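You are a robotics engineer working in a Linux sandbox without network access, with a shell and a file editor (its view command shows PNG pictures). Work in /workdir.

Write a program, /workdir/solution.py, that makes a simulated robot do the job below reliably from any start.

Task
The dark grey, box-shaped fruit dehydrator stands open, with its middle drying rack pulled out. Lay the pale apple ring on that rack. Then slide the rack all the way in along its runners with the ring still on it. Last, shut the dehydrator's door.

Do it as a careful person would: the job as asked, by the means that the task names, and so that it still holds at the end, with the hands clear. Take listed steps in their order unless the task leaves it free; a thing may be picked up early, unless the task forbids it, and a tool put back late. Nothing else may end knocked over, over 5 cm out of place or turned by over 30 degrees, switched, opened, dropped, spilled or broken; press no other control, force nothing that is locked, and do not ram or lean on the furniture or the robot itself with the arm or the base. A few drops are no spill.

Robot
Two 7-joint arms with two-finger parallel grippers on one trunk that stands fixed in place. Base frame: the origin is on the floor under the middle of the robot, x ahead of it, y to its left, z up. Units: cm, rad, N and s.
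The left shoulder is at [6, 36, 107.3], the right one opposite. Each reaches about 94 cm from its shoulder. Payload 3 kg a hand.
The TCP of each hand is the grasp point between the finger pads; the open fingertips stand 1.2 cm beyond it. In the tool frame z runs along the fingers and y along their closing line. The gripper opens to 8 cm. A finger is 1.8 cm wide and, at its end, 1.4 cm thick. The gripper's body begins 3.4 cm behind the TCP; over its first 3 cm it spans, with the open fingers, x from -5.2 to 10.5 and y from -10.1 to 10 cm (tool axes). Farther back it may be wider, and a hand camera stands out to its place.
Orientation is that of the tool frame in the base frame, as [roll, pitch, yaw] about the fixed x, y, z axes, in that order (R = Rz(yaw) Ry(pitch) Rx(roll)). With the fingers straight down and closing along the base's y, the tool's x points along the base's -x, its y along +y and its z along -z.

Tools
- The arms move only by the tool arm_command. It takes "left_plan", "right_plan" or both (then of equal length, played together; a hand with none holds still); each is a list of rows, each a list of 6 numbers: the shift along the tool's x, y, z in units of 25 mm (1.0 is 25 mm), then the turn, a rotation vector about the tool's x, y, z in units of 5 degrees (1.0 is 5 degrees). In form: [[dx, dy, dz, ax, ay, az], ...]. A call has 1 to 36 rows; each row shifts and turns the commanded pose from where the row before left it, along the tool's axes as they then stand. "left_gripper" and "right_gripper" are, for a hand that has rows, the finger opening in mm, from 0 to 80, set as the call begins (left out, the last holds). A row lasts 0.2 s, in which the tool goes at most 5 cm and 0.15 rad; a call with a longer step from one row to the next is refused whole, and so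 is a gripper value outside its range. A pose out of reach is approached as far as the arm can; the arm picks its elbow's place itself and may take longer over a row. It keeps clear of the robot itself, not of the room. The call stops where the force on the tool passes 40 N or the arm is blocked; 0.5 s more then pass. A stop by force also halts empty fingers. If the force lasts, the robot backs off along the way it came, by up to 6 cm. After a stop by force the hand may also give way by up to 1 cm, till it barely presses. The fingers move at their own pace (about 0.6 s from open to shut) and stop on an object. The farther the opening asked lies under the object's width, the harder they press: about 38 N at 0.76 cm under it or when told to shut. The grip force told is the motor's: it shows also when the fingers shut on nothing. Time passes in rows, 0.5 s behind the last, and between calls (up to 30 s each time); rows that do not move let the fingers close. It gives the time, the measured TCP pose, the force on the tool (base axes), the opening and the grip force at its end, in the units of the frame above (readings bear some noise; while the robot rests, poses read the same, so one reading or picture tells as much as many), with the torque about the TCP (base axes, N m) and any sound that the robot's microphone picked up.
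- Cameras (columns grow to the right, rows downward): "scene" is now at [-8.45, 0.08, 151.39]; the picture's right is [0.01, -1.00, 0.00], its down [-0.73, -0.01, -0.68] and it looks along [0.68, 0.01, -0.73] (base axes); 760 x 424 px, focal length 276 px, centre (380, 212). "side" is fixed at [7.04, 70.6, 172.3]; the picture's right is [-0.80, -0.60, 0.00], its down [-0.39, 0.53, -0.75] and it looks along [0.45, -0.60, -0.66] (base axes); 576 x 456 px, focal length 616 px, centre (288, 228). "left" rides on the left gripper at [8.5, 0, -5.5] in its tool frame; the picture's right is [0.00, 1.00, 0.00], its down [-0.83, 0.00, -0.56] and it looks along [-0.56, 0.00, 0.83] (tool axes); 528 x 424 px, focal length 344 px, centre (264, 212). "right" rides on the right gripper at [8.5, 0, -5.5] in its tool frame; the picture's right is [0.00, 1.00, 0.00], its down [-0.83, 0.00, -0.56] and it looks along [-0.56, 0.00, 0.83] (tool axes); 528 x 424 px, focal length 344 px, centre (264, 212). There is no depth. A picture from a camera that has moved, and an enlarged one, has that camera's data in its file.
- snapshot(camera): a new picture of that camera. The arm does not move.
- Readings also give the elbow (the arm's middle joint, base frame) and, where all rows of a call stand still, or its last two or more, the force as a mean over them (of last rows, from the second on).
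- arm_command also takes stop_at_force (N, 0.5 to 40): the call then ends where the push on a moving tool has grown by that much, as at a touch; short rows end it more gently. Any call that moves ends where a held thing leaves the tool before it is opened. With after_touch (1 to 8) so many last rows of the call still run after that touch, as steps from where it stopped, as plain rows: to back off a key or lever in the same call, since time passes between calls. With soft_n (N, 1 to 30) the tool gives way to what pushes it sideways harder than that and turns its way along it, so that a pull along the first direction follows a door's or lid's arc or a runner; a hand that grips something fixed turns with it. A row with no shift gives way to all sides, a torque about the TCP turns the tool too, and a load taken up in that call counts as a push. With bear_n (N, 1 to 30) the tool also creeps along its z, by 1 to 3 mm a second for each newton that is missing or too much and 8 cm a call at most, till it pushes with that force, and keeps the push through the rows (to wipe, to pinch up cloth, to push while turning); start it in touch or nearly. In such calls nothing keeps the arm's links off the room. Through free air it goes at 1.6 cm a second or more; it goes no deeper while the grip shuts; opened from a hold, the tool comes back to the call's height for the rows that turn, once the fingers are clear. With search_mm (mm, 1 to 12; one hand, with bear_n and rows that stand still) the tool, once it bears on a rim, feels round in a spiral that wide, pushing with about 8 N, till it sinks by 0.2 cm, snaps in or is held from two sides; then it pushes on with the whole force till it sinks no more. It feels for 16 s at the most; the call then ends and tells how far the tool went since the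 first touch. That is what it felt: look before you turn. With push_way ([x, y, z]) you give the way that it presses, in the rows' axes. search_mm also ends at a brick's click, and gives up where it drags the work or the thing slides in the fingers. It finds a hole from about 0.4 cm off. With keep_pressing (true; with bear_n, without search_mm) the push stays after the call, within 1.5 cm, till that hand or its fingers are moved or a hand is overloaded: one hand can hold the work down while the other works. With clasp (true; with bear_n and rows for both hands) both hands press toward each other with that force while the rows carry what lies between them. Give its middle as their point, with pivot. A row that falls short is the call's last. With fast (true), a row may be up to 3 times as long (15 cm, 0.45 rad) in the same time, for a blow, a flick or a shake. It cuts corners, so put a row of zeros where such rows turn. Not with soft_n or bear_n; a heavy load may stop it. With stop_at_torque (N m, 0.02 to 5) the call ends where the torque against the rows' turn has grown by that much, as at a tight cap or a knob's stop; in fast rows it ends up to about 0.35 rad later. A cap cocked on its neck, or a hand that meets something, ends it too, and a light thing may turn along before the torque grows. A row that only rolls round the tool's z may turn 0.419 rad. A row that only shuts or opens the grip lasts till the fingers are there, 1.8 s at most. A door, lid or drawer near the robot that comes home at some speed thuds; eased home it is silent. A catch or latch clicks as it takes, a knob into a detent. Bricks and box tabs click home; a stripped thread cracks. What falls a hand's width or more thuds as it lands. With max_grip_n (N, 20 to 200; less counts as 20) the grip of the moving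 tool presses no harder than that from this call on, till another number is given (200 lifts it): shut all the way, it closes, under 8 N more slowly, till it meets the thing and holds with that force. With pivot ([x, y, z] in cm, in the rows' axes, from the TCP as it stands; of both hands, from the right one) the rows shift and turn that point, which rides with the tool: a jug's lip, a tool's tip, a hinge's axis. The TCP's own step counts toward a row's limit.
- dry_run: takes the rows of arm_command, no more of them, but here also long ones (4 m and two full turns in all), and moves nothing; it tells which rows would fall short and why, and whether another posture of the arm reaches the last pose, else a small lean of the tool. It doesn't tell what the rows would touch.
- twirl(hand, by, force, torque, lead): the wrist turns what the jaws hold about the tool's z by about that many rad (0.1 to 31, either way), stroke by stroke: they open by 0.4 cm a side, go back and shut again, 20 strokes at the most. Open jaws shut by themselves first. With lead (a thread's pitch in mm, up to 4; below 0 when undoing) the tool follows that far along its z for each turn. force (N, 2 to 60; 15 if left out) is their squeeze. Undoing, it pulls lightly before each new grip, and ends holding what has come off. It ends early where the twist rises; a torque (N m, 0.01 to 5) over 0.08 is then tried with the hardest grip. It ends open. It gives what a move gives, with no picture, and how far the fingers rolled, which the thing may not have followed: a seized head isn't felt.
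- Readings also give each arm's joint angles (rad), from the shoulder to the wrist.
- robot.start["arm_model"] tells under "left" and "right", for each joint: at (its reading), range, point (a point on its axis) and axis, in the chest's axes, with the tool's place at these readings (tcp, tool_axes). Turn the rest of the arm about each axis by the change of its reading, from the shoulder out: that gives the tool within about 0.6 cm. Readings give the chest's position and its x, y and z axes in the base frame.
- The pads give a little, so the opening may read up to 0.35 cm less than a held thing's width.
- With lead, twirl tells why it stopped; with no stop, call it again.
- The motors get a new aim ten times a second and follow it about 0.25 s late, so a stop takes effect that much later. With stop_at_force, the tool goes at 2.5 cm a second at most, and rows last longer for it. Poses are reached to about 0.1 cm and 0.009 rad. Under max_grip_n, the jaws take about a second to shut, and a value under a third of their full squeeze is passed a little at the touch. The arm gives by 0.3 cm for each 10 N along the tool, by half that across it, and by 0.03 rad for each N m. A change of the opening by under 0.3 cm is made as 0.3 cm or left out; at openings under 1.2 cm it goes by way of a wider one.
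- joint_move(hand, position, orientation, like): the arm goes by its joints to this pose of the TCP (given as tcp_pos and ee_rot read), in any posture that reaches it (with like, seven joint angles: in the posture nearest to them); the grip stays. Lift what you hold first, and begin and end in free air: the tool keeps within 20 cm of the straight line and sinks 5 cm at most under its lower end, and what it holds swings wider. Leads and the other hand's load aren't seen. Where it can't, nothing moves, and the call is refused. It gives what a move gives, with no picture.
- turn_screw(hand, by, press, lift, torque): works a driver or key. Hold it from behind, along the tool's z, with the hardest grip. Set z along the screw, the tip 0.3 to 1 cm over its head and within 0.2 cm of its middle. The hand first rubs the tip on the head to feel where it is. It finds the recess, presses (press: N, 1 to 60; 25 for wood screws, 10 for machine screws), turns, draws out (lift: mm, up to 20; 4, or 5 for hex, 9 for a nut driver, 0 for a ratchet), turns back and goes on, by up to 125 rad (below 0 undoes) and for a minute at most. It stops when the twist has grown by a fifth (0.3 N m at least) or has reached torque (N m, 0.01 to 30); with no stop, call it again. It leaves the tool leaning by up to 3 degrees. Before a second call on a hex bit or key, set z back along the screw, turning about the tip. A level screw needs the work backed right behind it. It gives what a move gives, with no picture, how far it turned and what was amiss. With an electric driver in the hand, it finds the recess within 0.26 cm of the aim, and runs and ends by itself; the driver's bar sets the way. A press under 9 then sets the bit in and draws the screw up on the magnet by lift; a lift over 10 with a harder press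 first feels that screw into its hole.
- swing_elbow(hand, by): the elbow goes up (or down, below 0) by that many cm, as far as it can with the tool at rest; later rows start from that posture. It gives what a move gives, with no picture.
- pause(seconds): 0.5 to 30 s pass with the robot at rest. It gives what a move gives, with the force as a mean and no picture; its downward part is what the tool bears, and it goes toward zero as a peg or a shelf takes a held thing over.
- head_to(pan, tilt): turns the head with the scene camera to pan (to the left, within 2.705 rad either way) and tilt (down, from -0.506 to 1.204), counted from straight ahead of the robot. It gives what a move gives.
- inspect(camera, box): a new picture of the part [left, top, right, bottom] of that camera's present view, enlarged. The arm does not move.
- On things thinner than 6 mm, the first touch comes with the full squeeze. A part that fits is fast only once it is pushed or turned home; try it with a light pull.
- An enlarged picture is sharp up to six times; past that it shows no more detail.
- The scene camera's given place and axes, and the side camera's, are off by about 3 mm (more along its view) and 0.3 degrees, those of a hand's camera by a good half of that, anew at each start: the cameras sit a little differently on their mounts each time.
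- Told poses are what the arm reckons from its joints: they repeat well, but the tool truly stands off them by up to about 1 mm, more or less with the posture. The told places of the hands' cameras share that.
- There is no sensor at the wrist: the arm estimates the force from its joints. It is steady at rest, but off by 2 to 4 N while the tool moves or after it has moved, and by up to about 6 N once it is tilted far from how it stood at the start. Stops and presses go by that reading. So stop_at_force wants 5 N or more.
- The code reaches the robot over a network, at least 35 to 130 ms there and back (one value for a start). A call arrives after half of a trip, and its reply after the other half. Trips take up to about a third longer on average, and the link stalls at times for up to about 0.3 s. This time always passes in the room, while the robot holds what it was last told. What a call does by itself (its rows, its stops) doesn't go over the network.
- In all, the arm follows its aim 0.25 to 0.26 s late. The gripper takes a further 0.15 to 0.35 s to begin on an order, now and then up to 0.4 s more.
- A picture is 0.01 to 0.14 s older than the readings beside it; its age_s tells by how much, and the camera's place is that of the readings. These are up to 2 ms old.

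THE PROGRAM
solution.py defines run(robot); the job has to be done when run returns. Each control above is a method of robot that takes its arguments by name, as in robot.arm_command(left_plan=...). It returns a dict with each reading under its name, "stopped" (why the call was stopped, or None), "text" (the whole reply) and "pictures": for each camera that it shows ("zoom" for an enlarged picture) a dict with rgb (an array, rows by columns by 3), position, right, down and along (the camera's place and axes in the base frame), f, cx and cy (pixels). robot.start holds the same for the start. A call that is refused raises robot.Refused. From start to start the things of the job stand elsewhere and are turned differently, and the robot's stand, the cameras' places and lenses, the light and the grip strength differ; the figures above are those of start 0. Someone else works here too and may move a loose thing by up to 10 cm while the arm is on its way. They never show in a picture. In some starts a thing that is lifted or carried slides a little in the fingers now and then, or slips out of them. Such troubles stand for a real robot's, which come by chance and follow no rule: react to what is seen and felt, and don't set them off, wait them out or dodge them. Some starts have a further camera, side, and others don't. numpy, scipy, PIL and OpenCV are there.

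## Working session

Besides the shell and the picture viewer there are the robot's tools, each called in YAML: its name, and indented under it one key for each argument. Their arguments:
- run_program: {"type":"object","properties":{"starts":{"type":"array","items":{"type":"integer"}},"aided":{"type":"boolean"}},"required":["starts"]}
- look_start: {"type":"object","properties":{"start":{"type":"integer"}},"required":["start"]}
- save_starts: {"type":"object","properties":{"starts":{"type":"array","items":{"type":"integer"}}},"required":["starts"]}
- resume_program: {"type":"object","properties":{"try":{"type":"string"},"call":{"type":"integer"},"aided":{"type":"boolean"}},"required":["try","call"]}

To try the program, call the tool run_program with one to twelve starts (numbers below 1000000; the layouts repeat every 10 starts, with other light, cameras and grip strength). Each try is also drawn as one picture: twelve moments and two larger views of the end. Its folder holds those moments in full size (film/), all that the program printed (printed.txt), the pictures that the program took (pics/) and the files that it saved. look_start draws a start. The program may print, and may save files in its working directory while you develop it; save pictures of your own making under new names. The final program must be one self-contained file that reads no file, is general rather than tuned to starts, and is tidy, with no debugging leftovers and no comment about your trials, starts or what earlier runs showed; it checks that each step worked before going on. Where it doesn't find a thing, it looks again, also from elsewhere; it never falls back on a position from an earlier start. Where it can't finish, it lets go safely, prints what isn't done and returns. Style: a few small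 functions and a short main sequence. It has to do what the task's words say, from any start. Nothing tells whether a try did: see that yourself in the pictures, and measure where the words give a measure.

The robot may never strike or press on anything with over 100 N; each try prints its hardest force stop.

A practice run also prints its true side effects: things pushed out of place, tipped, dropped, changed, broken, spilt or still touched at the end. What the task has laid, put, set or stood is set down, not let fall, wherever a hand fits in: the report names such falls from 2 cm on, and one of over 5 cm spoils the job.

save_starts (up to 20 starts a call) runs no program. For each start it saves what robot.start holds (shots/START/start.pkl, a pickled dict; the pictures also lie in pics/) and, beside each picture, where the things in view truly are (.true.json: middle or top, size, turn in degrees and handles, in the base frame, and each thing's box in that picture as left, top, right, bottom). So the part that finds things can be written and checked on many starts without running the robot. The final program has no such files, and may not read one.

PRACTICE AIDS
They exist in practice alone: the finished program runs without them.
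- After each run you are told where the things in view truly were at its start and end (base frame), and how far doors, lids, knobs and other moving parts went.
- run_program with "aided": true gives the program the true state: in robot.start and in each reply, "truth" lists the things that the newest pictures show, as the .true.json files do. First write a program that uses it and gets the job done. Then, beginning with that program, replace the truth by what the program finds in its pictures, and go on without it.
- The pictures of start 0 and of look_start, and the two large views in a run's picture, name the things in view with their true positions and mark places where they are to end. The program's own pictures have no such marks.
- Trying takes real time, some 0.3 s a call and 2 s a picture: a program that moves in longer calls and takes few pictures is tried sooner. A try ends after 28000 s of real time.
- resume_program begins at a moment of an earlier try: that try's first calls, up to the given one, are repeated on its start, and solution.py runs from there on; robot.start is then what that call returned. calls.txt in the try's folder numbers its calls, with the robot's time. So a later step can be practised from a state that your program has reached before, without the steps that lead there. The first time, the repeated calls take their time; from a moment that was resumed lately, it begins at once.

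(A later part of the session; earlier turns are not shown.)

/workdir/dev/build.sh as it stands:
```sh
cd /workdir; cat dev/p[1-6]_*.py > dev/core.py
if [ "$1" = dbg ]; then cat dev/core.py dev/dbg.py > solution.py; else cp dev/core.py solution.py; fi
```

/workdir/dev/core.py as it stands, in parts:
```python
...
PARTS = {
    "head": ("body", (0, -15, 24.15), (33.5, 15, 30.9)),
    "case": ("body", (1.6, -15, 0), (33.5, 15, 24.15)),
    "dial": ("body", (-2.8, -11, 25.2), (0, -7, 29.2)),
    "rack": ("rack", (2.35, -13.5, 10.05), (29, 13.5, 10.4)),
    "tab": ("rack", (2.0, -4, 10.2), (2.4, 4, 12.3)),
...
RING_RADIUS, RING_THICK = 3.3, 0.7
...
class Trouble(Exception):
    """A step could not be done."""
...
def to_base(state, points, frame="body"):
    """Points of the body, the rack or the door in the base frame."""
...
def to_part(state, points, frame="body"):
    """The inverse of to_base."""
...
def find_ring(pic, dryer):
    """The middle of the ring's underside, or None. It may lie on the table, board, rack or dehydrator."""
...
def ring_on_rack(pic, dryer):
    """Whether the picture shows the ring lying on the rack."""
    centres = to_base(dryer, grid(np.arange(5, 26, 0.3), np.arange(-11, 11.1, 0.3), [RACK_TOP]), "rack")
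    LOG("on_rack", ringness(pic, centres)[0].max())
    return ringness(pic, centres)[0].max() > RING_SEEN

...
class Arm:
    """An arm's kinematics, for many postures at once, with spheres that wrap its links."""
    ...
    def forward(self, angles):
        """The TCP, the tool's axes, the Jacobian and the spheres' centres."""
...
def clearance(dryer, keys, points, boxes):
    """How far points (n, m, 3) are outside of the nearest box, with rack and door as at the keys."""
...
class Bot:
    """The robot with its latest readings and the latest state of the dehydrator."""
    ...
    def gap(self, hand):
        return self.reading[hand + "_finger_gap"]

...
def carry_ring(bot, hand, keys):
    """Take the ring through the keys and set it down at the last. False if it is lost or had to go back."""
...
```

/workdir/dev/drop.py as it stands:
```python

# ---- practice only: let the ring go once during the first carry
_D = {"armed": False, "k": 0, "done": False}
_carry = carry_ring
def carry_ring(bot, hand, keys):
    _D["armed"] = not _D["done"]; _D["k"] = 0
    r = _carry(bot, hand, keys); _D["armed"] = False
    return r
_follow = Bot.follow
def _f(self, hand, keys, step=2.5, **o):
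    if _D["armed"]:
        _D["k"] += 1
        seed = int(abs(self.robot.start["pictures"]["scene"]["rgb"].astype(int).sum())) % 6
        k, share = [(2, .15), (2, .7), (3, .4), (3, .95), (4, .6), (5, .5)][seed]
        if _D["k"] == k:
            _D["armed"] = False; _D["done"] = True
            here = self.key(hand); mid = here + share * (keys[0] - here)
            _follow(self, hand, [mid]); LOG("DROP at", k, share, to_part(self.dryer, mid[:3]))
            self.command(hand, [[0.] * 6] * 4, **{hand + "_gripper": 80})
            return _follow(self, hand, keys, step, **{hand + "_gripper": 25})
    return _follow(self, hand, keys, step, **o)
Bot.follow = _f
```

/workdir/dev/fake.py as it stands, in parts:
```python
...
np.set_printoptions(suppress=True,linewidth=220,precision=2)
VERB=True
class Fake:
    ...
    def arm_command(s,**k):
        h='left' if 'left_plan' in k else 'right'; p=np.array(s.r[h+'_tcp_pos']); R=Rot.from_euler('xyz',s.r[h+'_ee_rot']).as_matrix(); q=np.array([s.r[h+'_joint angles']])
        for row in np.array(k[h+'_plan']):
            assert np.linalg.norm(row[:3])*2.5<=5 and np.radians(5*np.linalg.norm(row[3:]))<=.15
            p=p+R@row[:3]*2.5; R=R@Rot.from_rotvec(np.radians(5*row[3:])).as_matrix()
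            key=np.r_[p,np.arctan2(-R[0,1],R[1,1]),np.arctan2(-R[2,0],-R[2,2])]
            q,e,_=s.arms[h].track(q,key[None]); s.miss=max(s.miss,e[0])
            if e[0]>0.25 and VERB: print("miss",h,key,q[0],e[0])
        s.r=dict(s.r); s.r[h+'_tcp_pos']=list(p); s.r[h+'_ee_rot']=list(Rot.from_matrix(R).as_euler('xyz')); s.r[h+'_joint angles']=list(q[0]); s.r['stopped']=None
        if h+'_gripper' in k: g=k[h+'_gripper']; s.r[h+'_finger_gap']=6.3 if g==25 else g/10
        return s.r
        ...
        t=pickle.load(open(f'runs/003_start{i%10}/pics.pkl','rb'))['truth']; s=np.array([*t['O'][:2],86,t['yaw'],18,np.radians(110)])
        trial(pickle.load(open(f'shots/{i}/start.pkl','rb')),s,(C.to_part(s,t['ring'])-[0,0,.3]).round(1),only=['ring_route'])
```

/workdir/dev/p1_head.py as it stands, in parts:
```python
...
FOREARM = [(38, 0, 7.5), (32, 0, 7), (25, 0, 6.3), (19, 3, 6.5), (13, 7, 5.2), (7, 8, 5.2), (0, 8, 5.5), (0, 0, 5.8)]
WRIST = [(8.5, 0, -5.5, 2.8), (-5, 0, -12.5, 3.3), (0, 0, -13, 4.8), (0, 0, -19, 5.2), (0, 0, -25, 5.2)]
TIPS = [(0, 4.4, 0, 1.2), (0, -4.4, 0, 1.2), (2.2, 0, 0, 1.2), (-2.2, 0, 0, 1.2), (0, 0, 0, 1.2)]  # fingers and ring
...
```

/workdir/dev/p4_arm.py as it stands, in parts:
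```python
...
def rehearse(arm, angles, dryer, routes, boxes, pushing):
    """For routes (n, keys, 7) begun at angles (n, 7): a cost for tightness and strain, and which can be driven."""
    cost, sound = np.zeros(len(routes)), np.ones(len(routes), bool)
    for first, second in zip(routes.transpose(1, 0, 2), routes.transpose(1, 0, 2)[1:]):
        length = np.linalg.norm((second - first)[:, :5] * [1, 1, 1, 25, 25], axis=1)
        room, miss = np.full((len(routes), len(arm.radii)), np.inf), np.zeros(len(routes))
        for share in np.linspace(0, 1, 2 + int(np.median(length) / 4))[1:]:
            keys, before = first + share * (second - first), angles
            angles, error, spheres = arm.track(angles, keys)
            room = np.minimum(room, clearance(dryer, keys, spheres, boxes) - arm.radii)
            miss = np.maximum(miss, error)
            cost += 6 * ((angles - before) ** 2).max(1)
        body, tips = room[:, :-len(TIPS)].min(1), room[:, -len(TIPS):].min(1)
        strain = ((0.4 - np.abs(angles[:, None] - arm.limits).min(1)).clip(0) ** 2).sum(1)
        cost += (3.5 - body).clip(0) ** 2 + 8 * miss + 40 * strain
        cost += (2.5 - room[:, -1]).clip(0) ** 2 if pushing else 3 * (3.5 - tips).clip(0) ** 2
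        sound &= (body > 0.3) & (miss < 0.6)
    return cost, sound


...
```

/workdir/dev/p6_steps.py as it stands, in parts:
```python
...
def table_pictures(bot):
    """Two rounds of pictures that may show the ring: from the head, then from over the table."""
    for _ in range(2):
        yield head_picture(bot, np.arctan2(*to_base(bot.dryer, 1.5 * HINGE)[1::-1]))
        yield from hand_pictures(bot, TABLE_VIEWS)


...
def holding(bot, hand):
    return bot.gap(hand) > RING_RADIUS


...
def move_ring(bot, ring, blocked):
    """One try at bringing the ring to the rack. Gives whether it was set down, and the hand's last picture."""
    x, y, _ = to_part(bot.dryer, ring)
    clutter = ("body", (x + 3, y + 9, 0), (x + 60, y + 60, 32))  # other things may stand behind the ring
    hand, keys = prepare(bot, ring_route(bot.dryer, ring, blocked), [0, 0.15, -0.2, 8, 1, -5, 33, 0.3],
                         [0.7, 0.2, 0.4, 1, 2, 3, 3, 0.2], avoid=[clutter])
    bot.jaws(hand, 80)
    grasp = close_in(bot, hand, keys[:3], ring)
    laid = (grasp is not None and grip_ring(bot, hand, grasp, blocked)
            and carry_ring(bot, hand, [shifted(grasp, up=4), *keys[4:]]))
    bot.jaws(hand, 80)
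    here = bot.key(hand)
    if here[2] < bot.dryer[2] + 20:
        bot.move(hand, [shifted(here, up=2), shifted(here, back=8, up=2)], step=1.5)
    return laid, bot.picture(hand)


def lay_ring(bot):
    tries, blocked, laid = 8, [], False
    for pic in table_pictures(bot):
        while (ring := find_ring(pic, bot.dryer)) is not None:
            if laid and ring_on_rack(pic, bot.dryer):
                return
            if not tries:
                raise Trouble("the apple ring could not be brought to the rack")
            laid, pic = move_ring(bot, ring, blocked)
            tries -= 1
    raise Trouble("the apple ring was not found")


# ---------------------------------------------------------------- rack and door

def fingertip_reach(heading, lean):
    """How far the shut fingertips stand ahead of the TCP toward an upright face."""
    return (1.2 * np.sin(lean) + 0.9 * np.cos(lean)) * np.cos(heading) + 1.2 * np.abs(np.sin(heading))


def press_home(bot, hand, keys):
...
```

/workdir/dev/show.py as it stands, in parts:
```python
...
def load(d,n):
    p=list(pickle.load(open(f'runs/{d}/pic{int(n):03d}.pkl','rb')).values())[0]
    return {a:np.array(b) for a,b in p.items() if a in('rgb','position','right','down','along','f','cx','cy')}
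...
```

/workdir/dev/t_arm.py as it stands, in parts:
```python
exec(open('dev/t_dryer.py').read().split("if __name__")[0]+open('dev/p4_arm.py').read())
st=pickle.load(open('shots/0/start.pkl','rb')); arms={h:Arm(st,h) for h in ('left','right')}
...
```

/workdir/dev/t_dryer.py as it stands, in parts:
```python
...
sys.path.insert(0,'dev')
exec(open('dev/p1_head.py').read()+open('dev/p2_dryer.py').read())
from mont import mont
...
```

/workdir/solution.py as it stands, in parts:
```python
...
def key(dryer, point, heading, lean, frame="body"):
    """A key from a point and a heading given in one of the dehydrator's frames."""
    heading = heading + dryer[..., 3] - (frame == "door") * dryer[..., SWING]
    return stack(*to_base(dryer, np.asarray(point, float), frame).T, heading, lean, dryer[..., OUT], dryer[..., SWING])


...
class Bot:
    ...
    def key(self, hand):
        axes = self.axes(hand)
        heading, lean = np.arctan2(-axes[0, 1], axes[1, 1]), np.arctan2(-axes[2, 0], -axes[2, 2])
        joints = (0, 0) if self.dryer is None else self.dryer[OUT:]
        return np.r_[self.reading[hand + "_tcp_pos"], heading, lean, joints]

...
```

run_program:
  starts: [0,1,2,3,5,6,8,14]
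  aided: true

```text
start 0: the program ran to its end; ended at 275 s after 79 calls; force stops 0; side effects: none; picture: runs/013_start0/film.png
truly, at the start (base frame, cm): apple ring middle [62.0, 42.3, 87.7], turned 180.0 degrees; middle drying tray top [55.0, -5.0, 96.4], turned -180.0 degrees; middle drying tray middle [56.3, -5.0, 96.2], slid to 18.0 (shut 0.0, open 20.0); dehydrator door middle [43.9, 14.5, 98.0], turned to 110.0 degrees (shut 0.0, open 110.0); dehydrator dial middle [57.4, -14.0, 113.2], turned to 0.0 degrees (shut 0.0, open 150.0); apple ring board middle [62.0, 45.3, 86.7], turned 180.0 degrees; top drying tray middle [74.3, -5.0, 103.2], slid to 0.0 (shut 0.0, open 20.0); fruit dehydrator middle [75.2, -5.0, 101.5], turned -90.0 degrees
truly, at the end (base frame, cm): apple ring middle [66.3, -3.7, 96.7], turned 120.0 degrees; middle drying tray middle [74.3, -5.0, 96.2], slid to 0.0 (shut 0.0, open 20.0); dehydrator door middle [59.3, -5.2, 98.0], turned to 0.0 degrees (shut 0.0, open 110.0)
truly, parts that move: middle drying tray slides from 0 (shut) to 200 (open) mm: 180 at the start, -0 to 180 on the way, 0 at the end; dehydrator door turns from 0 (shut) to 110 (open) degrees: 110 at the start, 0 to 110 on the way, 0 at the end; dehydrator dial turns from 0 (shut) to 150 (open) degrees: 0 at the start, 0 to 0 on the way, 0 at the end; top drying tray slides from 0 (shut) to 200 (open) mm: 0 at the start, 0 to 0 on the way, 0 at the end; steriliser thermostat turns from 0 (shut) to 160 (open) degrees: 0 at the start, 0 to 0 on the way, 0 at the end; bottom drying tray slides from 0 (shut) to 200 (open) mm: 0 at the start, 0 to 0 on the way, 0 at the end

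start 1: the program ran to its end; ended at 288 s after 80 calls; force stops 0; side effects: none; picture: runs/013_start1/film.png
truly, at the start (base frame, cm): apple ring middle [77.0, 25.8, 87.7], turned 180.0 degrees; middle drying tray top [70.0, -25.0, 96.4], turned -180.0 degrees; middle drying tray middle [71.3, -25.0, 96.2], slid to 18.0 (shut 0.0, open 20.0); dehydrator door middle [58.9, -5.5, 98.0], turned to 110.0 degrees (shut 0.0, open 110.0); dehydrator dial middle [72.4, -34.0, 113.2], turned to 0.0 degrees (shut 0.0, open 150.0)
truly, at the end (base frame, cm): apple ring middle [81.2, -21.0, 96.7], turned 116.0 degrees; middle drying tray top [88.0, -25.0, 96.4], turned -180.0 degrees; middle drying tray middle [89.3, -25.0, 96.2], slid to 0.0 (shut 0.0, open 20.0); dehydrator door middle [74.3, -25.2, 98.0], turned to 0.0 degrees (shut 0.0, open 110.0)
truly, parts that move: middle drying tray slides from 0 (shut) to 200 (open) mm: 180 at the start, -0 to 180 on the way, 0 at the end; dehydrator door turns from 0 (shut) to 110 (open) degrees: 110 at the start, 0 to 110 on the way, 0 at the end; dehydrator dial turns from 0 (shut) to 150 (open) degrees: 0 at the start, 0 to 0 on the way, 0 at the end; steriliser thermostat turns from 0 (shut) to 160 (open) degrees: 0 at the start, 0 to 0 on the way, 0 at the end; top drying tray slides from 0 (shut) to 200 (open) mm: 0 at the start, 0 to 0 on the way, 0 at the end; bottom drying tray slides from 0 (shut) to 200 (open) mm: 0 at the start, 0 to 0 on the way, 0 at the end

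start 2: the program ran to its end; ended at 269 s after 75 calls; force stops 0; side effects: none; picture: runs/013_start2/film.png
truly, at the start (base frame, cm): apple ring middle [62.0, 52.0, 87.7], turned 180.0 degrees; middle drying tray top [55.0, 0.0, 96.4], turned 180.0 degrees; middle drying tray middle [56.3, 0.0, 96.2], slid to 18.0 (shut 0.0, open 20.0); dehydrator door middle [44.0, 19.5, 98.0], turned to 110.0 degrees (shut 0.0, open 110.0); dehydrator dial middle [57.4, -9.0, 113.2], turned to 0.0 degrees (shut 0.0, open 150.0); fruit dehydrator middle [75.2, 0.0, 101.5], turned -90.0 degrees; top drying tray middle [74.3, 0.0, 103.2], slid to 0.0 (shut 0.0, open 20.0); bottom drying tray middle [74.3, 0.0, 89.2], slid to 0.0 (shut 0.0, open 20.0); apple ring board middle [62.0, 55.0, 86.7], turned 180.0 degrees
truly, at the end (base frame, cm): apple ring middle [66.7, 0.2, 96.7], turned 133.0 degrees; middle drying tray top [73.0, 0.0, 96.4], turned 180.0 degrees; middle drying tray middle [74.3, 0.0, 96.2], slid to 0.0 (shut 0.0, open 20.0); dehydrator door middle [59.3, -0.2, 98.0], turned to 0.0 degrees (shut 0.0, open 110.0)
truly, parts that move: middle drying tray slides from 0 (shut) to 200 (open) mm: 180 at the start, -0 to 180 on the way, 0 at the end; dehydrator door turns from 0 (shut) to 110 (open) degrees: 110 at the start, 0 to 110 on the way, 0 at the end; dehydrator dial turns from 0 (shut) to 150 (open) degrees: 0 at the start, 0 to 0 on the way, 0 at the end; top drying tray slides from 0 (shut) to 200 (open) mm: 0 at the start, 0 to 0 on the way, 0 at the end; bottom drying tray slides from 0 (shut) to 200 (open) mm: 0 at the start, 0 to 0 on the way, 0 at the end; steriliser thermostat turns from 0 (shut) to 160 (open) degrees: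 0 at the start, 0 to 0 on the way, 0 at the end

start 3: the program ran to its end; ended at 279 s after 79 calls; force stops 0; side effects: none; picture: runs/013_start3/film.png
truly, at the start (base frame, cm): apple ring middle [62.0, 35.9, 87.7], turned 180.0 degrees; middle drying tray top [55.0, 0.0, 96.4], turned 180.0 degrees; middle drying tray middle [56.3, 0.0, 96.2], slid to 18.0 (shut 0.0, open 20.0); dehydrator door middle [44.0, 19.5, 98.0], turned to 110.0 degrees (shut 0.0, open 110.0); dehydrator dial middle [57.4, -9.0, 113.2], turned to 0.0 degrees (shut 0.0, open 150.0); fruit dehydrator middle [75.2, 0.0, 101.5], turned -90.0 degrees; top drying tray middle [74.3, 0.0, 103.2], slid to 0.0 (shut 0.0, open 20.0); apple ring board middle [62.0, 38.9, 86.7], turned 180.0 degrees
truly, at the end (base frame, cm): apple ring middle [66.7, 0.2, 96.7], turned 131.0 degrees; middle drying tray top [73.0, 0.0, 96.4], turned 180.0 degrees; middle drying tray middle [74.3, 0.0, 96.2], slid to 0.0 (shut 0.0, open 20.0); dehydrator door middle [59.3, -0.2, 98.0], turned to 0.0 degrees (shut 0.0, open 110.0)
truly, parts that move: middle drying tray slides from 0 (shut) to 200 (open) mm: 180 at the start, -0 to 180 on the way, 0 at the end; dehydrator door turns from 0 (shut) to 110 (open) degrees: 110 at the start, 0 to 110 on the way, 0 at the end; dehydrator dial turns from 0 (shut) to 150 (open) degrees: 0 at the start, 0 to 0 on the way, 0 at the end; top drying tray slides from 0 (shut) to 200 (open) mm: 0 at the start, 0 to 0 on the way, 0 at the end; bottom drying tray slides from 0 (shut) to 200 (open) mm: 0 at the start, 0 to 0 on the way, 0 at the end

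start 5: the program ran to its end; ended at 311 s after 84 calls; force stops 0; side effects: none; picture: runs/013_start5/film.png
truly, at the start (base frame, cm): apple ring middle [62.0, 41.1, 87.7], turned 180.0 degrees; middle drying tray top [55.0, 10.0, 96.4], turned 180.0 degrees; middle drying tray middle [56.3, 10.0, 96.2], slid to 18.0 (shut 0.0, open 20.0); dehydrator door middle [44.0, 29.5, 98.0], turned to 110.0 degrees (shut 0.0, open 110.0); dehydrator dial middle [57.4, 1.0, 113.2], turned to 0.0 degrees (shut 0.0, open 150.0); top drying tray middle [74.3, 10.0, 103.2], slid to 0.0 (shut 0.0, open 20.0); fruit dehydrator middle [75.3, 10.0, 101.5], turned -90.0 degrees; apple ring board middle [62.0, 44.1, 86.7], turned 180.0 degrees; bottom drying tray middle [74.3, 10.0, 89.2], slid to 0.0 (shut 0.0, open 20.0)
truly, at the end (base frame, cm): apple ring middle [66.6, 5.5, 96.7], turned 141.0 degrees; middle drying tray middle [74.3, 10.0, 96.2], slid to 0.0 (shut 0.0, open 20.0); dehydrator door middle [59.3, 9.8, 98.0], turned to 0.0 degrees (shut 0.0, open 110.0)
truly, parts that move: middle drying tray slides from 0 (shut) to 200 (open) mm: 180 at the start, -0 to 180 on the way, 0 at the end; dehydrator door turns from 0 (shut) to 110 (open) degrees: 110 at the start, 0 to 110 on the way, 0 at the end; dehydrator dial turns from 0 (shut) to 150 (open) degrees: 0 at the start, 0 to 0 on the way, 0 at the end; top drying tray slides from 0 (shut) to 200 (open) mm: 0 at the start, 0 to 0 on the way, 0 at the end; bottom drying tray slides from 0 (shut) to 200 (open) mm: 0 at the start, 0 to 0 on the way, 0 at the end

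start 6: the program ran to its end; ended at 108 s after 37 calls; force stops 0; side effects: apple ring was dropped, not set down; apple ring was let fall 24 cm into its place; picture: runs/013_start6/film.png
truly, at the start (base frame, cm): apple ring middle [47.3, 47.4, 87.7], turned -135.0 degrees; middle drying tray top [67.2, 17.7, 96.4], turned -135.0 degrees; middle drying tray middle [68.1, 18.6, 96.2], slid to 18.0 (shut 0.0, open 20.0); dehydrator door middle [45.6, 23.6, 98.0], turned to 110.0 degrees (shut 0.0, open 110.0); dehydrator dial middle [75.2, 13.0, 113.2], turned to 0.0 degrees (shut 0.0, open 150.0); apple ring board middle [45.2, 49.6, 86.7], turned -135.0 degrees
truly, at the end (base frame, cm): apple ring middle [64.6, 19.6, 96.7], turned -35.0 degrees; middle drying tray top [67.2, 17.7, 96.4], turned -135.0 degrees; middle drying tray middle [68.1, 18.6, 96.2], slid to 18.03 (shut 0.0, open 20.0); dehydrator door middle [45.6, 23.6, 98.0], turned to 110.0 degrees (shut 0.0, open 110.0)
truly, parts that move: middle drying tray slides from 0 (shut) to 200 (open) mm: 180 at the start, 180 to 180.3 on the way, 180.3 at the end; dehydrator door turns from 0 (shut) to 110 (open) degrees: 110 at the start, 110 to 110 on the way, 110 at the end; dehydrator dial turns from 0 (shut) to 150 (open) degrees: 0 at the start, 0 to 0 on the way, 0 at the end; top drying tray slides from 0 (shut) to 200 (open) mm: 0 at the start, 0 to 0 on the way, 0 at the end; bottom drying tray slides from 0 (shut) to 200 (open) mm: 0 at the start, 0 to 0 on the way, 0 at the end; steriliser thermostat turns from 0 (shut) to 160 (open) degrees: 0 at the start, 0 to 0 on the way, 0 at the end
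Not done: lay_ring, slide_rack_in, shut_door: no arm has a clear way there

start 8: the program ran to its end; ended at 287 s after 79 calls; force stops 0; side effects: none; picture: runs/013_start8/film.png
truly, at the start (base frame, cm): apple ring middle [47.4, 50.3, 87.7], turned -135.0 degrees; middle drying tray top [67.2, 10.6, 96.4], turned -135.0 degrees; middle drying tray middle [68.1, 11.5, 96.2], slid to 18.0 (shut 0.0, open 20.0); dehydrator door middle [45.6, 16.6, 98.0], turned to 110.0 degrees (shut 0.0, open 110.0); fruit dehydrator middle [81.5, 24.9, 101.5], turned -45.0 degrees; top drying tray middle [80.8, 24.2, 103.2], slid to 0.0 (shut 0.0, open 20.0); dehydrator dial middle [75.2, 5.9, 113.2], turned to 0.0 degrees (shut 0.0, open 150.0); apple ring board middle [45.3, 52.4, 86.7], turned -135.0 degrees; bottom drying tray middle [80.8, 24.2, 89.2], slid to 0.0 (shut 0.0, open 20.0); tongs middle [56.6, 65.7, 87.5], turned -45.0 degrees
truly, at the end (base frame, cm): apple ring middle [74.2, 19.4, 96.7], turned 165.0 degrees; middle drying tray top [79.9, 23.3, 96.4], turned -135.0 degrees; middle drying tray middle [80.8, 24.2, 96.2], slid to 0.0 (shut 0.0, open 20.0); dehydrator door middle [70.3, 13.5, 98.0], turned to 0.0 degrees (shut 0.0, open 110.0); steriliser lid middle [19.8, 86.3, 115.0], turned -45.0 degrees
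truly, parts that move: middle drying tray slides from 0 (shut) to 200 (open) mm: 180 at the start, -0 to 180 on the way, 0 at the end; dehydrator door turns from 0 (shut) to 110 (open) degrees: 110 at the start, 0 to 110 on the way, 0 at the end; top drying tray slides from 0 (shut) to 200 (open) mm: 0 at the start, 0 to 0 on the way, 0 at the end; dehydrator dial turns from 0 (shut) to 150 (open) degrees: 0 at the start, 0 to 0 on the way, 0 at the end; bottom drying tray slides from 0 (shut) to 200 (open) mm: 0 at the start, 0 to 0 on the way, 0 at the end; steriliser thermostat turns from 0 (shut) to 160 (open) degrees: 0 at the start, 0 to 0 on the way, 0 at the end

start 14: the program ran to its end; ended at 108 s after 38 calls; force stops 1, the hardest at 40 N; side effects: apple ring was dropped, not set down; apple ring was let fall 22 cm into its place; picture: runs/013_start14/film.png
truly, at the start (base frame, cm): apple ring middle [62.0, 42.9, 87.7], turned 180.0 degrees; middle drying tray top [55.0, -5.0, 96.4], turned -180.0 degrees; middle drying tray middle [56.3, -5.0, 96.2], slid to 18.0 (shut 0.0, open 20.0); dehydrator door middle [43.9, 14.5, 98.0], turned to 110.0 degrees (shut 0.0, open 110.0); dehydrator dial middle [57.4, -14.0, 113.2], turned to 0.0 degrees (shut 0.0, open 150.0); fruit dehydrator middle [75.2, -5.0, 101.5], turned -90.0 degrees; top drying tray middle [74.3, -5.0, 103.2], slid to 0.0 (shut 0.0, open 20.0); apple ring board middle [62.0, 45.9, 86.7], turned 180.0 degrees; bottom drying tray middle [74.3, -5.0, 89.2], slid to 0.0 (shut 0.0, open 20.0); preserving jar middle [85.0, -45.0, 93.0], turned -180.0 degrees; tongs middle [86.5, 41.4, 87.5], turned -90.0 degrees
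truly, at the end (base frame, cm): apple ring middle [51.5, -0.2, 96.7], turned 150.0 degrees; middle drying tray top [55.0, -5.0, 96.4], turned 180.0 degrees; middle drying tray middle [56.3, -5.0, 96.2], slid to 18.0 (shut 0.0, open 20.0); dehydrator door middle [43.9, 14.5, 98.0], turned to 110.0 degrees (shut 0.0, open 110.0)
truly, parts that move: middle drying tray slides from 0 (shut) to 200 (open) mm: 180 at the start, 180 to 180 on the way, 180 at the end; dehydrator door turns from 0 (shut) to 110 (open) degrees: 110 at the start, 110 to 110 on the way, 110 at the end; dehydrator dial turns from 0 (shut) to 150 (open) degrees: 0 at the start, 0 to 0 on the way, 0 at the end; top drying tray slides from 0 (shut) to 200 (open) mm: 0 at the start, 0 to 0 on the way, 0 at the end; bottom drying tray slides from 0 (shut) to 200 (open) mm: 0 at the start, 0 to 0 on the way, 0 at the end; steriliser thermostat turns from 0 (shut) to 160 (open) degrees: 0 at the start, 0 to 0 on the way, 0 at the end
Not done: lay_ring, slide_rack_in, shut_door: the right hand did not get where it was sent
```

```bash
cd /workdir && grep -h DROP runs/013*/log.txt; for s in 0 1 2 3 5 8; do sed -n '/DROP/,$p' runs/013_start$s/log.txt | grep -m1 "find_ring (" | sed -E 's/array\(//g'; done; for s in 6 14; do echo == $s; sed -n '/DROP/,$p' runs/013_start$s/log.txt | sed -E 's/array\(//g; s/ +/ /g' | cut -c1-190; done
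```

```text
DROP at 4 0.6 [-7.93  4.63 34.27]
DROP at 2 0.7 [-2.11 51.05 26.23]
DROP at 4 0.6 [-7.72  4.54 34.02]
DROP at 2 0.15 [ 2.46 51.77 11.22]
DROP at 2 0.7 [-1.6  36.37 26.63]
DROP at 3 0.4 [ 0.94 30.98 19.93]
DROP at 3 0.95 [-3.23 11.43 35.59]
DROP at 3 0.4 [-1.36 28.89 35.53]
find_ring ([51.04, -0.2 , 96.41]), [-7.58,  4.64, 10.62])) 2.5s
find_ring ([72.13, 26.88, 86.29]), [-1.39, 51.76,  0.  ])) 0.5s
find_ring ([61.03, 52.29, 87.36]), [ 2.38, 51.96,  1.53])) 1.0s
find_ring ([58.2 , 36.33, 86.21]), [-0.73, 36.38,  0.  ])) 0.9s
find_ring ([58.48, 40.82, 87.23]), [-0.32, 30.95,  1.43])) 1.1s
find_ring ([48.19, 32.6 , 86.22]), [-1.37, 28.76,  0.  ])) 0.5s
== 6
DROP at 3 0.95 [-3.23 11.43 35.59]
 #32 t97 arm_c l 4 [ 59.38 26.4 121.24] q [-0.28 -0.21 0.48 1.98 -0.15 1.15 0.91] F [ 0.8 -0.9 -0.6] gap 7.97 gf 0.0 heard: thud
 #33 t98 arm_c l 1 [ 60.25 25.4 121.24] q [-0.27 -0.18 0.49 1.96 -0.15 1.14 0.88] F [ 0.9 -0.6 0.6] gap 6.36 gf 0.0 
 #34 t100 arm_c l 6 [ 61.13 13.11 118.18] q [-0.16 0.02 0.64 1.82 -0.31 1.18 1.19] F [ 1.5 -0.7 -0.6] gap 2.76 gf 0.1 
<< carry_ring False
 #35 t102 arm_c l 6 [ 61.13 13.13 118.22] q [-0.16 0.02 0.64 1.82 -0.31 1.18 1.19] F [ 1. -0.8 0.5] gap 7.97 gf 0.1 
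 #36 snapshot {'camera': 'left'}
find_ring ([64.76, 19.59, 95.97]), [-4.21, 2.79, 10.34])) 0.5s
 option left 1.0861541966885302 [ 0. -0.54 1.75 -0.76]
 #37 t108 arm_c l 17 [ 32.17 50.05 130.05] q [-0.19 -0.77 -0.17 2.15 -0.12 1.75 -0.34] F [ 1.4 -1.5 -0.9] gap 7.97 gf 0.0 
 option left 1183.6118679131225 [ 0.46 0.07 0.33 0.06 7.73 0.02 -6.91 27.81 0.48]
 option right 1182.0839761469379 [ 0.17 0.06 0.35 -0.03 6.35 0.14 -7.2 28.51 0.49]
 option left 1183.7872831805832 [ 0. 0.06 0.35 -0.06 6.51 2.39 -7.68 29.39 0.42]
 option right 1182.1451042598637 [ 0. 0.07 0.35 0.05 7.38 -1.37 -7.35 28.81 0.35]
 option left 1184.7022041683276 [-0.25 0.06 0.35 -0.02 5.96 -0.6 -7.06 31.69 0.37]
 option right 1181.9187456518766 [ 0.17 0.09 0.34 0.1 6.02 1.48 -7.41 27.48 0.46]
 option left 1182.8150479457313 [ 0. 0.07 0.34 -0.04 7.22 0.91 -7.62 28.3 0.43]
 option right 1182.7294285727173 [ 0. 0.06 0.35 -0.03 6.24 1.12 -7.56 29.94 0.42]
 option left 1183.4463487265539 [-0.17 0.06 0.35 -0.05 8.22 2. -6.89 27.16 0.52]
 option right 1182.5439758090197 [-0.16 0.05 0.35 0.08 6.38 -0.08 -7.05 28.65 0.48]
 option left 1183.3073002727601 [ 0. 0.07 0.34 -0.04 7.81 -0.64 -7.77 29.24 0.4 ]
 option right 1182.7071203002934 [ 0. 0.06 0.35 0. 7.77 0.61 -6.77 29.11 0.48]
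== 14
DROP at 4 0.6 [-7.72 4.54 34.02]
 #24 t67 arm_c l 4 [ 51.3 -0.12 120.02] q [ 0.3 -0.07 0.38 1.87 -0.08 1.15 0.53] F [ 0.9 2.3 -0.4] gap 7.97 gf 0.0 heard: thud
 #25 t68 arm_c l 3 [ 47.74 -3.82 118.79] q [ 0.35 -0.07 0.43 1.9 -0.1 1.13 0.64] F [-0.2 1.2 -3.8] gap 5.58 gf 0.1 
 #26 t71 arm_c l 8 [ 48.79 -3.7 100.6 ] q [ 0.35 0.18 0.42 2.04 -0.12 0.92 0.65] F [-0.2 0.3 -1.8] gap 2.48 gf 0.0 
<< carry_ring False
 #27 t73 arm_c l 6 [ 48.79 -3.7 100.6 ] q [ 0.35 0.18 0.42 2.04 -0.12 0.92 0.65] F [ 0.2 0. -1.7] gap 8.0 gf 0.0 
 #28 t75 arm_c l 8 [ 48.54 -3.67 110.65] q [ 0.34 0.07 0.43 1.9 -0.05 1.15 0.6 ] F [ 1.1 -0.8 -2.7] gap 8.0 gf 0.0 
 #29 snapshot {'camera': 'left'}
find_ring ([51.69, -0.15, 96.34]), [-7.33, 4.62, 10.33])) 0.5s
 option left 0.5284276197593085 [0. 0.03 1.45 0.53]
 #30 t82 arm_c l 21 [ 31.85 49.99 129.92] q [ 0.02 -0.81 -0.28 2.15 -0.21 1.78 -0.22] F [ 0.5 0.6 -0.2] gap 8.0 gf 0.1 
 option left 1148.5868608824899 [ 0.29 0.28 0.19 -0.01 7.24 -0.24 -6.38 32.74 0.51]
 option right 154.8465225806053 [ 0.15 -0.32 0.14 -0.22 7.57 0.35 -7.14 32.41 0.49]
>> close_in
 #31 t93 arm_c r 23 [ 49.85 0.47 111.25] q [ 0.03 0.01 0.7 1.98 -0.14 1.1 1.1 ] F [ 0.2 -1.2 -1.9] gap 8.0 gf 0.1 
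 #32 snapshot {'camera': 'right'}
find_ring ([51.96, -0.17, 96.23]), [-7.06, 4.6 , 10.22])) 1.1s
 #33 t96 arm_c r 3 [ 50.88 0.22 105.38] q [ 0.04 0.08 0.69 2.05 -0.22 0.96 1.16] F [ 1.4 -2.1 0.6] gap 8.0 gf 0.1 
 #34 snapshot {'camera': 'right'}
find_ring ([51.93, -0.16, 96.33]), [-7.09, 4.61, 10.33])) 1.1s
 #35 t100 arm_c r 3 [51.87 -0.18 99.67] q [ 0.05 0.18 0.66 2.1 -0.31 0.83 1.21] F [ 0.9 -1.9 -0.9] gap 8.0 gf 0.1 
 #36 snapshot {'camera': 'right'}
find_ring ([51.87, -0.11, 96.42]), [-7.15, 4.66, 10.41])) 1.0s
<< close_in 
>> grip_ring
 #37 t102 arm_c r 1 [51.97 -0.11 99.62] q [ 0.05 0.19 0.65 2.09 -0.32 0.85 1.22] F [-0.8 -4.7 -0.1] gap 8.0 gf 0.1 stopped in row 1 (right hand): the force on the tool passed its limit at 40
 option right 3.049070969817192 [ 0. -12.51 -7.28 8.19]
 #38 t108 arm_c r 23 [ 32.01 -50.04 130.08] q [ 0.05 -0.81 -0.29 2.14 -0.22 1.78 -0.21] F [ 1.3 -0.1 -1.8] gap 8.0 gf 0.0 
```

```bash
cd /workdir && cat > /tmp/h.py <<'EOF'
import sys,pickle,numpy as np
sys.path.insert(0,'dev'); import core as C
np.set_printoptions(suppress=True,linewidth=220,precision=1)
st=pickle.load(open('shots/14/start.pkl','rb')); arm=C.Arm(st,'right')
d=np.array([58.5,-5,86,0,18,1.92]); q=np.array([[0.05,0.19,0.65,2.09,-0.32,0.85,1.22]])
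tcp,ax,_,S=arm.forward(q); print(tcp); k=np.r_[tcp[0],0,0,d[4:]][None]
for n,b in C.PARTS.items():
    m=C.clearance(d,k,S,[b])[0]-arm.radii; i=m[:-5].argmin(); print(n,m[i].round(2),i,C.to_part(d,S[0,i]))
EOF
python3 /tmp/h.py; grep "#37" runs/013_start14/log.txt | cut -c100-500; grep -h "fit_dryer" runs/013_start14/log.txt | tail -1; ls runs/013_start14/film; python3 - <<'EOF'
import re,glob
m=[]
for f in glob.glob('/workdir/runs/01[02]*/log.txt'):
    t=open(f).read()
    for seg in re.findall(r'>> carry_ring(.*?)<< carry_ring True',t,re.S): m+=[float(x) for x in re.findall(r'gf ([\d.]+)',seg)]
print(min(m),max(m),len(m))
EOF
```

```text
[[52.3 -0.6 99.7]]
head -0.07 51 [-3.2  3.4 26.8]
case 0.19 26 [ 1.4 12.4 17.8]
dial 3.43 10 [-5.8 -6.2 23.8]
rack 4.73 50 [-14.9   7.4  17.9]
tab 3.8 50 [-14.9   7.4  17.9]
door 0.79 47 [-6.6 15.1 16.6]
window 1.94 47 [-6.6 15.1 16.6]
knob 16.35 50 [-14.9   7.4  17.9]
 -0.1] gap 8.0 gf 0.1 stopped in row 1 (right hand): the force on the tool passed its limit at 40 N (the readings are from after the stop); the commanded pose is now the measured one
fit_dryer (array([ 59.03,  -4.76,  86.01,   0.05,  18.28, 109.57]), np.float64(0.43)) 0.7s
00_0s.png
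01_6s.png
02_18s.png
03_23s.png
04_38s.png
05_45s.png
06_56s.png
07_64s.png
08_82s.png
09_93s.png
10_108s.png
11_108s.png
15.7 22.1 84
```

```bash
cd /workdir && sh dev/build.sh dbg && sed -i "s/,only=\['ring_route'\])/)/; s/^VERB=True/VERB=False/" dev/fake.py && (OMP_NUM_THREADS=1 python3 dev/fake.py 0 2 5 6 > /tmp/f0.txt & OMP_NUM_THREADS=1 python3 dev/fake.py 1 8 9 3 > /tmp/f1.txt; wait); cat /tmp/f0.txt /tmp/f1.txt | sed -E 's/tips \[[^]]*\]//; s/ +/ /g' | cut -c1-150
```

```text
[58.5 -5. -0. ] [ 3.5 47.3 1.4] miss 0.1 45s hr:11 
 ring_ ll60(0.1),r3039(-0.2) room 2.4(k7) j5 0.1 [ 4 47 3 37 2] [ -2 10 36 -17 4] [-10 3 12 -17 2] t10 hr:11 
 push_ rl23(-0.2),r23(0.1) room 1.2(k3) j5 0.2 tips [-21 0 12 0 35] [ 1 0 12 0 58] t5 hr:11 
 swing ll39(0.0),r55(0.3) room 3.1(k2) j5 0.2 tips [ -22 24 22 -109 13] [-12 -6 22 -26 13] t6 hr:11 
 press ll17(-0.0),r23(0.4) room 2.8(k1) j5 0.8 tips [ -5 -12 12 9 51] t4 hr:11
[58.5 0. -0. ] [ 3.5 52. 1.4] miss 0.0 43s hr:10 
 ring_ ll60(-0.0),r7381(2.0) room 2.3(k8) j5 0.2 [ 4 52 3 38 3] [-2 10 36 -9 17] [-10 0 12 -9 3] t9 hr:10 
 push_ rl22(-0.1),r21(-0.0) room 1.1(k3) j5 0.3 tips [-21 0 12 0 38] [ 1 0 12 0 56] t4 hr:10 
 swing ll40(-0.3),r56(0.3) room 3.1(k2) j5 0.2 tips [ -22 24 22 -110 13] [-12 -6 22 -25 13] t5 hr:10 
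 press ll16(0.0),r20(0.2) room 3.0(k1) j5 0.8 tips [ -5 -12 12 8 50] t4 hr:10
[58.5 10. -0. ] [ 3.5 31.1 1.4] miss 0.0 60s hl:8 
 ring_ ll65(1.4),r2558(-0.4),l60(0.0),r2631(0.0) room 2.3(k8) j5 1.3 [ 4 31 3 37 2] [ -2 10 36 -17 9] [-10 2 12 -17 2] t17 hl:18 
 push_ rl34(-1.4),r20(-0.1) room 1.2(k3) j5 0.6 tips [-21 0 12 0 40] [ 1 0 12 0 58] t5 hl:18 
 swing ll44(-0.8),r80(0.2),l40(0.0),r80(0.0) room 3.3(k8) j5 0.7 tips [ -19 23 22 -113 15] [-10 -3 22 -18 15] t12 hl:16 
 press rl18(-0.4),r17(-0.0) room 2.7(k2) j5 0.6 tips [ -5 -12 12 7 45] t5 hl:16
[69.61 20.19 45. ] [ 3.5 35. 1.4] miss 0.0 46s hr:27 
 ring_ ll62(-0.1),r1353(-0.5) room 2.3(k8) j5 0.2 [ 4 35 3 38 4] [-2 10 35 -1 9] [-10 2 12 -1 4] t8 hr:27 
 push_ ll16(-0.1),r21(0.0) room 2.1(k3) j5 0.1 tips [-21 0 12 0 48] [ 1 0 12 0 67] t5 hr:27 
 swing ll41(0.0),r42(0.4) room 3.0(k2) j5 0.3 tips [ -21 24 22 -111 12] [-11 -5 22 -21 12] t5 hr:26 
 press ll16(-0.1),r16(-0.3) room 3.2(k4) j5 0.4 tips [ -5 -12 12 -9 57] t5 hr:27
[ 73.5 -25. -0. ] [ 3.5 50.8 1.4] miss 0.8 47s hr:20 
 ring_ ll71(-0.2),r2199(-0.2) room 2.3(k8) j5 0.5 [ 4 51 3 42 9] [ -5 10 33 -20 30] [-10 4 12 -20 9] t9 hr:20 
 push_ rl23(0.8),r23(1.5),l24(0.0),r18(0.0) room 1.6(k3) j5 2.5 tips [-21 0 12 0 43] [ 1 0 12 0 62] t9 hr:28 
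 swing ll41(-0.3),r45(-0.0) room 3.2(k9) j5 0.9 tips [-22 24 22 -83 39] [-12 -6 22 -42 39] t5 PARKl1016(0.0) hr:26 
 press rl1126(-0.7),r15(-0.1) room 3.2(k2) j5 2.2 tips [ -5 -12 12 11 51] t4 hr:28
[69.61 13.09 45. ] [10.6 42. 1.4] miss 0.0 45s hr:28 
 ring_ ll62(-0.1),r2388(0.4) room 2.3(k8) j5 0.4 [11 42 3 36 2] [ -3 10 35 -14 15] [-10 0 12 -14 2] t8 hr:28 
 push_ ll17(0.1),r21(0.3) room 2.1(k3) j5 0.2 tips [-21 0 12 0 41] [ 1 0 12 0 66] t5 hr:28 
 swing ll40(0.2),r41(-0.1) room 2.9(k2) j5 0.4 tips [ -22 25 22 -109 11] [-12 -6 22 -27 11] t5 hr:26 
 press ll15(-0.3),r17(-0.0) room 3.2(k4) j5 0.2 tips [ -5 -12 12 -8 55] t4 hr:28
[ 73.5 -25. -0. ] [10.5 42. 1.4] miss 0.0 55s hr:21 
 ring_ ll73(-0.2),r2401(-0.3) room 2.0(k8) j5 0.5 [10 42 3 34 11] [ -3 10 35 -17 34] [-10 3 12 -17 11] t9 hr:21 
 push_ ll22(-0.5),r23(1.7),l20(0.0),r35(0.0) room 1.7(k3) j5 0.2 tips [-21 0 12 -3 55] [ 0 0 12 -3 67] t10 hr:21 
 swing ll41(-0.0),r43(-0.3) room 3.5(k2) j5 0.8 tips [-22 24 22 -85 38] [-11 -6 22 -39 38] t5 hr:21 
 press rl1131(-0.8),r19(1.0),l1127(0.0),r15(0.0) room 3.2(k2) j5 2.3 tips [ -5 -12 12 12 51] t9 hr:28
[58.5 0. -0. ] [ 3.5 35.9 1.4] miss 0.0 44s hr:9 
 ring_ ll60(0.1),r1483(0.1) room 2.3(k8) j5 0.2 [ 4 36 3 37 3] [ -2 10 35 -16 13] [-10 1 12 -16 3] t8 hr:9 
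 push_ rl22(0.2),r22(0.1) room 1.0(k3) j5 0.2 tips [-21 0 12 0 34] [ 1 0 12 0 56] t4 hr:9 
 swing ll40(0.3),r57(-0.0) room 3.1(k2) j5 0.2 tips [ -21 24 22 -114 13] [-11 -5 22 -22 13] t6 hr:9 
 press ll16(0.2),r22(0.4) room 3.0(k1) j5 0.7 tips [ -5 -12 12 10 49] t4 hr:9
```

```bash
cd /workdir && cat > dev/sub.py <<'EOF'
def sub(p,*pairs):
    s=open('/workdir/dev/'+p).read()
    for a,b in pairs:
        assert a in s,a
        s=s.replace(a,b)
    open('/workdir/dev/'+p,'w').write(s)
EOF
python3 - <<'EOF'
import sys; sys.path.insert(0,'dev'); from sub import sub
sub('p4_arm.py',("sound &= (body > 0.3) & (miss < 0.6)","sound &= (body > (0.3 if pushing else 1.2)) & (miss < 0.6)"))
sub('p6_steps.py',("    return bot.gap(hand) > RING_RADIUS\n","    return bot.gap(hand) > RING_RADIUS and bot.reading[hand + \"_grasp_force\"] > 3\n"),
('''def lay_ring(bot):
    tries, blocked, laid = 8, [], False
    for pic in table_pictures(bot):
        while (ring := find_ring(pic, bot.dryer)) is not None:
            if laid and ring_on_rack(pic, bot.dryer):
                return
            if not tries:
                raise Trouble("the apple ring could not be brought to the rack")
            laid, pic = move_ring(bot, ring, blocked)
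            tries -= 1
    raise Trouble("the apple ring was not found")
''','''def lay_ring(bot):
    """Bring the ring to the rack. If it slips onto the rack, it is laid anew where the hand fits there."""
    tries, blocked, laid = 8, [], False
    for pic in table_pictures(bot):
        while (ring := find_ring(pic, bot.dryer)) is not None:
            on_rack = ring_on_rack(pic, bot.dryer)
            if on_rack and laid:
                return
            if not tries:
                raise Trouble("the apple ring could not be brought to the rack")
            tries -= 1
            try:
                laid, pic = move_ring(bot, ring, blocked)
            except Trouble:
                if not on_rack:
                    break
                print("The apple ring slipped onto the rack and could not be laid anew")
                return
    raise Trouble("the apple ring was not found within reach")
'''))
sub('fake.py',("s.r[h+'_finger_gap']=6.3 if g==25 else g/10","s.r[h+'_finger_gap']=6.3 if g==25 else g/10; s.r[h+'_grasp_force']=18*(g==25)"))
EOF
sh dev/build.sh dbg; cat > /tmp/rp.py <<'EOF'
import sys,pickle,numpy as np,time
sys.path.insert(0,'dev'); import fake; from fake import C
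from multiprocessing import Pool
def job(a):
    i,ring=a
    t=pickle.load(open(f'runs/003_start{i}/pics.pkl','rb'))['truth']; s=np.array([*t['O'][:2],86,t['yaw'],18,np.radians(110)])
    bot=C.Bot(fake.Fake(pickle.load(open(f'shots/{i}/start.pkl','rb')))); bot.dryer=s; opts=[]
    C.LOG=lambda *a:opts.append('%s%.0f'%(a[1][0],a[2])) if len(a[3])>6 else None
    class Done(Exception): pass
    def ci(bot,hand,keys,r): raise Done(hand,np.degrees([keys[2][3]-s[3],keys[2][4]]).round())
    C.close_in=ci
    try: C.move_ring(bot,C.to_base(s,np.array(ring,float)),[])
    except Done as d: print(i,ring,'OK',d.args,' '.join(opts),flush=True)
    except C.Trouble: print(i,ring,'FAIL',' '.join(opts),flush=True)
J=eval(sys.argv[1])
Pool(2).map(job,J,1)
EOF
OMP_NUM_THREADS=1 python3 /tmp/rp.py "[(5,(10.5,22.3,0)),(5,(3.5,24,0)),(5,(-3,26,0)),(5,(13,31,0)),(6,(10.5,26,0)),(6,(13,35,0)),(1,(13,51,0)),(1,(10,28,0)),(9,(20,42,0)),(7,(3,66,0)),(8,(20,42,0)),(0,(-8,4,10.4)),(0,(-10,-5,10.4)),(0,(4,5,31))]"
```

```text
5 (3.5, 24, 0) FAIL l1138 r1962 l1224 r1524 l1139 r1983 l1228 r1542 l1139 r1571 l1223 r1562
5 (10.5, 22.3, 0) FAIL l1150 r2755 l1271 r2314 l1150 r2361 l1270 r2700 l1153 r3077 l1270 r2697
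5 (13, 31, 0) OK ('left', array([35.,  2.])) l95 r4279 l92 r6474
6 (10.5, 26, 0) OK ('left', array([48.,  0.])) l107 r2500
6 (13, 35, 0) OK ('left', array([38.,  2.])) l92 r3638
5 (-3, 26, 0) FAIL l1138 r1422 l1260 r1426 l1137 r1428 l1263 r1414 l1147 r1433 l1261 r1816
1 (13, 51, 0) OK ('left', array([31., 10.])) l108 r5370
1 (10, 28, 0) FAIL l1152 r1276 l1157 r1364 l1150 r1277 l1155 r1365 l1151 r1278 l1155 r1365
7 (3, 66, 0) OK ('left', array([37.,  2.])) l91 r6569
9 (20, 42, 0) FAIL l1236 r4153 l1171 r5264 l1184 r5575 l1170 r6451 l1931 r5588 l1181 r6064
8 (20, 42, 0) OK ('left', array([36.,  2.])) l92 r3689
0 (-10, -5, 10.4) OK ('right', array([17., 16.])) l1146 r1143 l146 r141
0 (4, 5, 31) OK ('left', array([-26.,   4.])) l92 r92
0 (-8, 4, 10.4) FAIL l1130 r1130 l1129 r1132 l1131 r1130 l1130 r1131 l1129 r1136 l1129 r1130
```

```bash
cd /workdir && grep -m3 -A1 "option left" runs/009_start19/log.txt | tail -n 2; sed -n '/>> close_in/,$p' runs/009_start19/log.txt | grep "option left" | awk 'NF>10' | head -3;  python3 - <<'EOF'
import sys; sys.path.insert(0,'dev'); from sub import sub
sub('p6_steps.py',('(x + 3, y + 9, 0), (x + 60, y + 60, 32))  # other things may stand behind the ring','(x + 3, max(y + 9, 50), 0), (90, 120, 32))  # other things may stand beyond the ring'),
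("[0.7, 0.2, 0.4, 1, 2, 3, 3, 0.2]","[1.1, 0.2, 0.4, 1, 2, 3, 3, 0.2]"))
sub('p1_head.py',("(8.5, 0, -5.5, 2.8)","(8.5, 0, -5.5, 2.2)"))
EOF
sh dev/build.sh dbg; OMP_NUM_THREADS=1 python3 /tmp/rp.py "[(5,(10.5,22.3,0)),(5,(3.5,24,0)),(5,(-3,26,0)),(1,(10,28,0)),(9,(15.5,45.4,0)),(9,(17,40,0)),(0,(3.5,47,1.4)),(7,(3.5,56,1.4)),(3,(0,28,0)),(6,(3,26,0))]"
```

```text
   option left 1.2752770951442756 [0.   1.81 0.04]
  #18 t54 arm_c l 24 [ 31.91  49.83 130.19] q [ 0.05 -0.81 -0.29  2.14 -0.21  1.79 -0.2 ] F [-1.1 -1.  -0.9] gap 8.0 gf 0.1 
   option left 23.864959962071005 [-0.13  0.32  0.35 -0.34  8.06  3.27 -3.8  29.95  0.53]
   option left 23.948799107467433 [-0.02  0.33  0.37 -0.35  7.56  3.02 -3.55 29.89  0.55]
   option left 23.97318823842651 [-0.27  0.28  0.37 -0.33  7.24  3.   -3.3  30.15  0.53]
5 (3.5, 24, 0) OK ('left', array([-99.,   7.])) l103 r1954 l100 r1534
5 (10.5, 22.3, 0) OK ('left', array([-93.,  13.])) l117 r2481 l115 r2889
1 (10, 28, 0) OK ('left', array([-42.,  14.])) l117 r1275
5 (-3, 26, 0) OK ('left', array([-99.,   6.])) l102 r1394 l98 r1406
9 (15.5, 45.4, 0) OK ('left', array([24., 16.])) l124 r6121
0 (3.5, 47, 1.4) OK ('left', array([38.,  4.])) l59 r2537
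7 (3.5, 56, 1.4) OK ('left', array([38.,  3.])) l60 r6064
3 (0, 28, 0) OK ('left', array([-87.,   0.])) l95 r1284 l91 r1289
9 (17, 40, 0) FAIL l1151 r3712 l1151 r5011 l1152 r2422 l1151 r4753 l1151 r3487 l1152 r3980
6 (3, 26, 0) OK ('left', array([-95.,   1.])) l98 r1945 l93 r1513
```

```bash
cd /workdir && python3 - <<'EOF'
import sys; sys.path.insert(0,'dev'); from sub import sub
sub('drop.py',("[(2, .15), (2, .7), (3, .4), (3, .95), (4, .6), (5, .5)][seed]","[(3, 23), (3, 26), (3, 24.5), (3, .95), (4, .6), (3, 21)][seed]"),
("here = self.key(hand); mid","here = self.key(hand)\n            if share > 1: c0, c1 = (to_part(self.dryer, p[:3])[1] for p in (here, keys[0])); share = (share - c0) / (c1 - c0)\n            mid"))
EOF
sh dev/build.sh dbg; cat dev/drop.py >> solution.py
```

```text
(no output)
```

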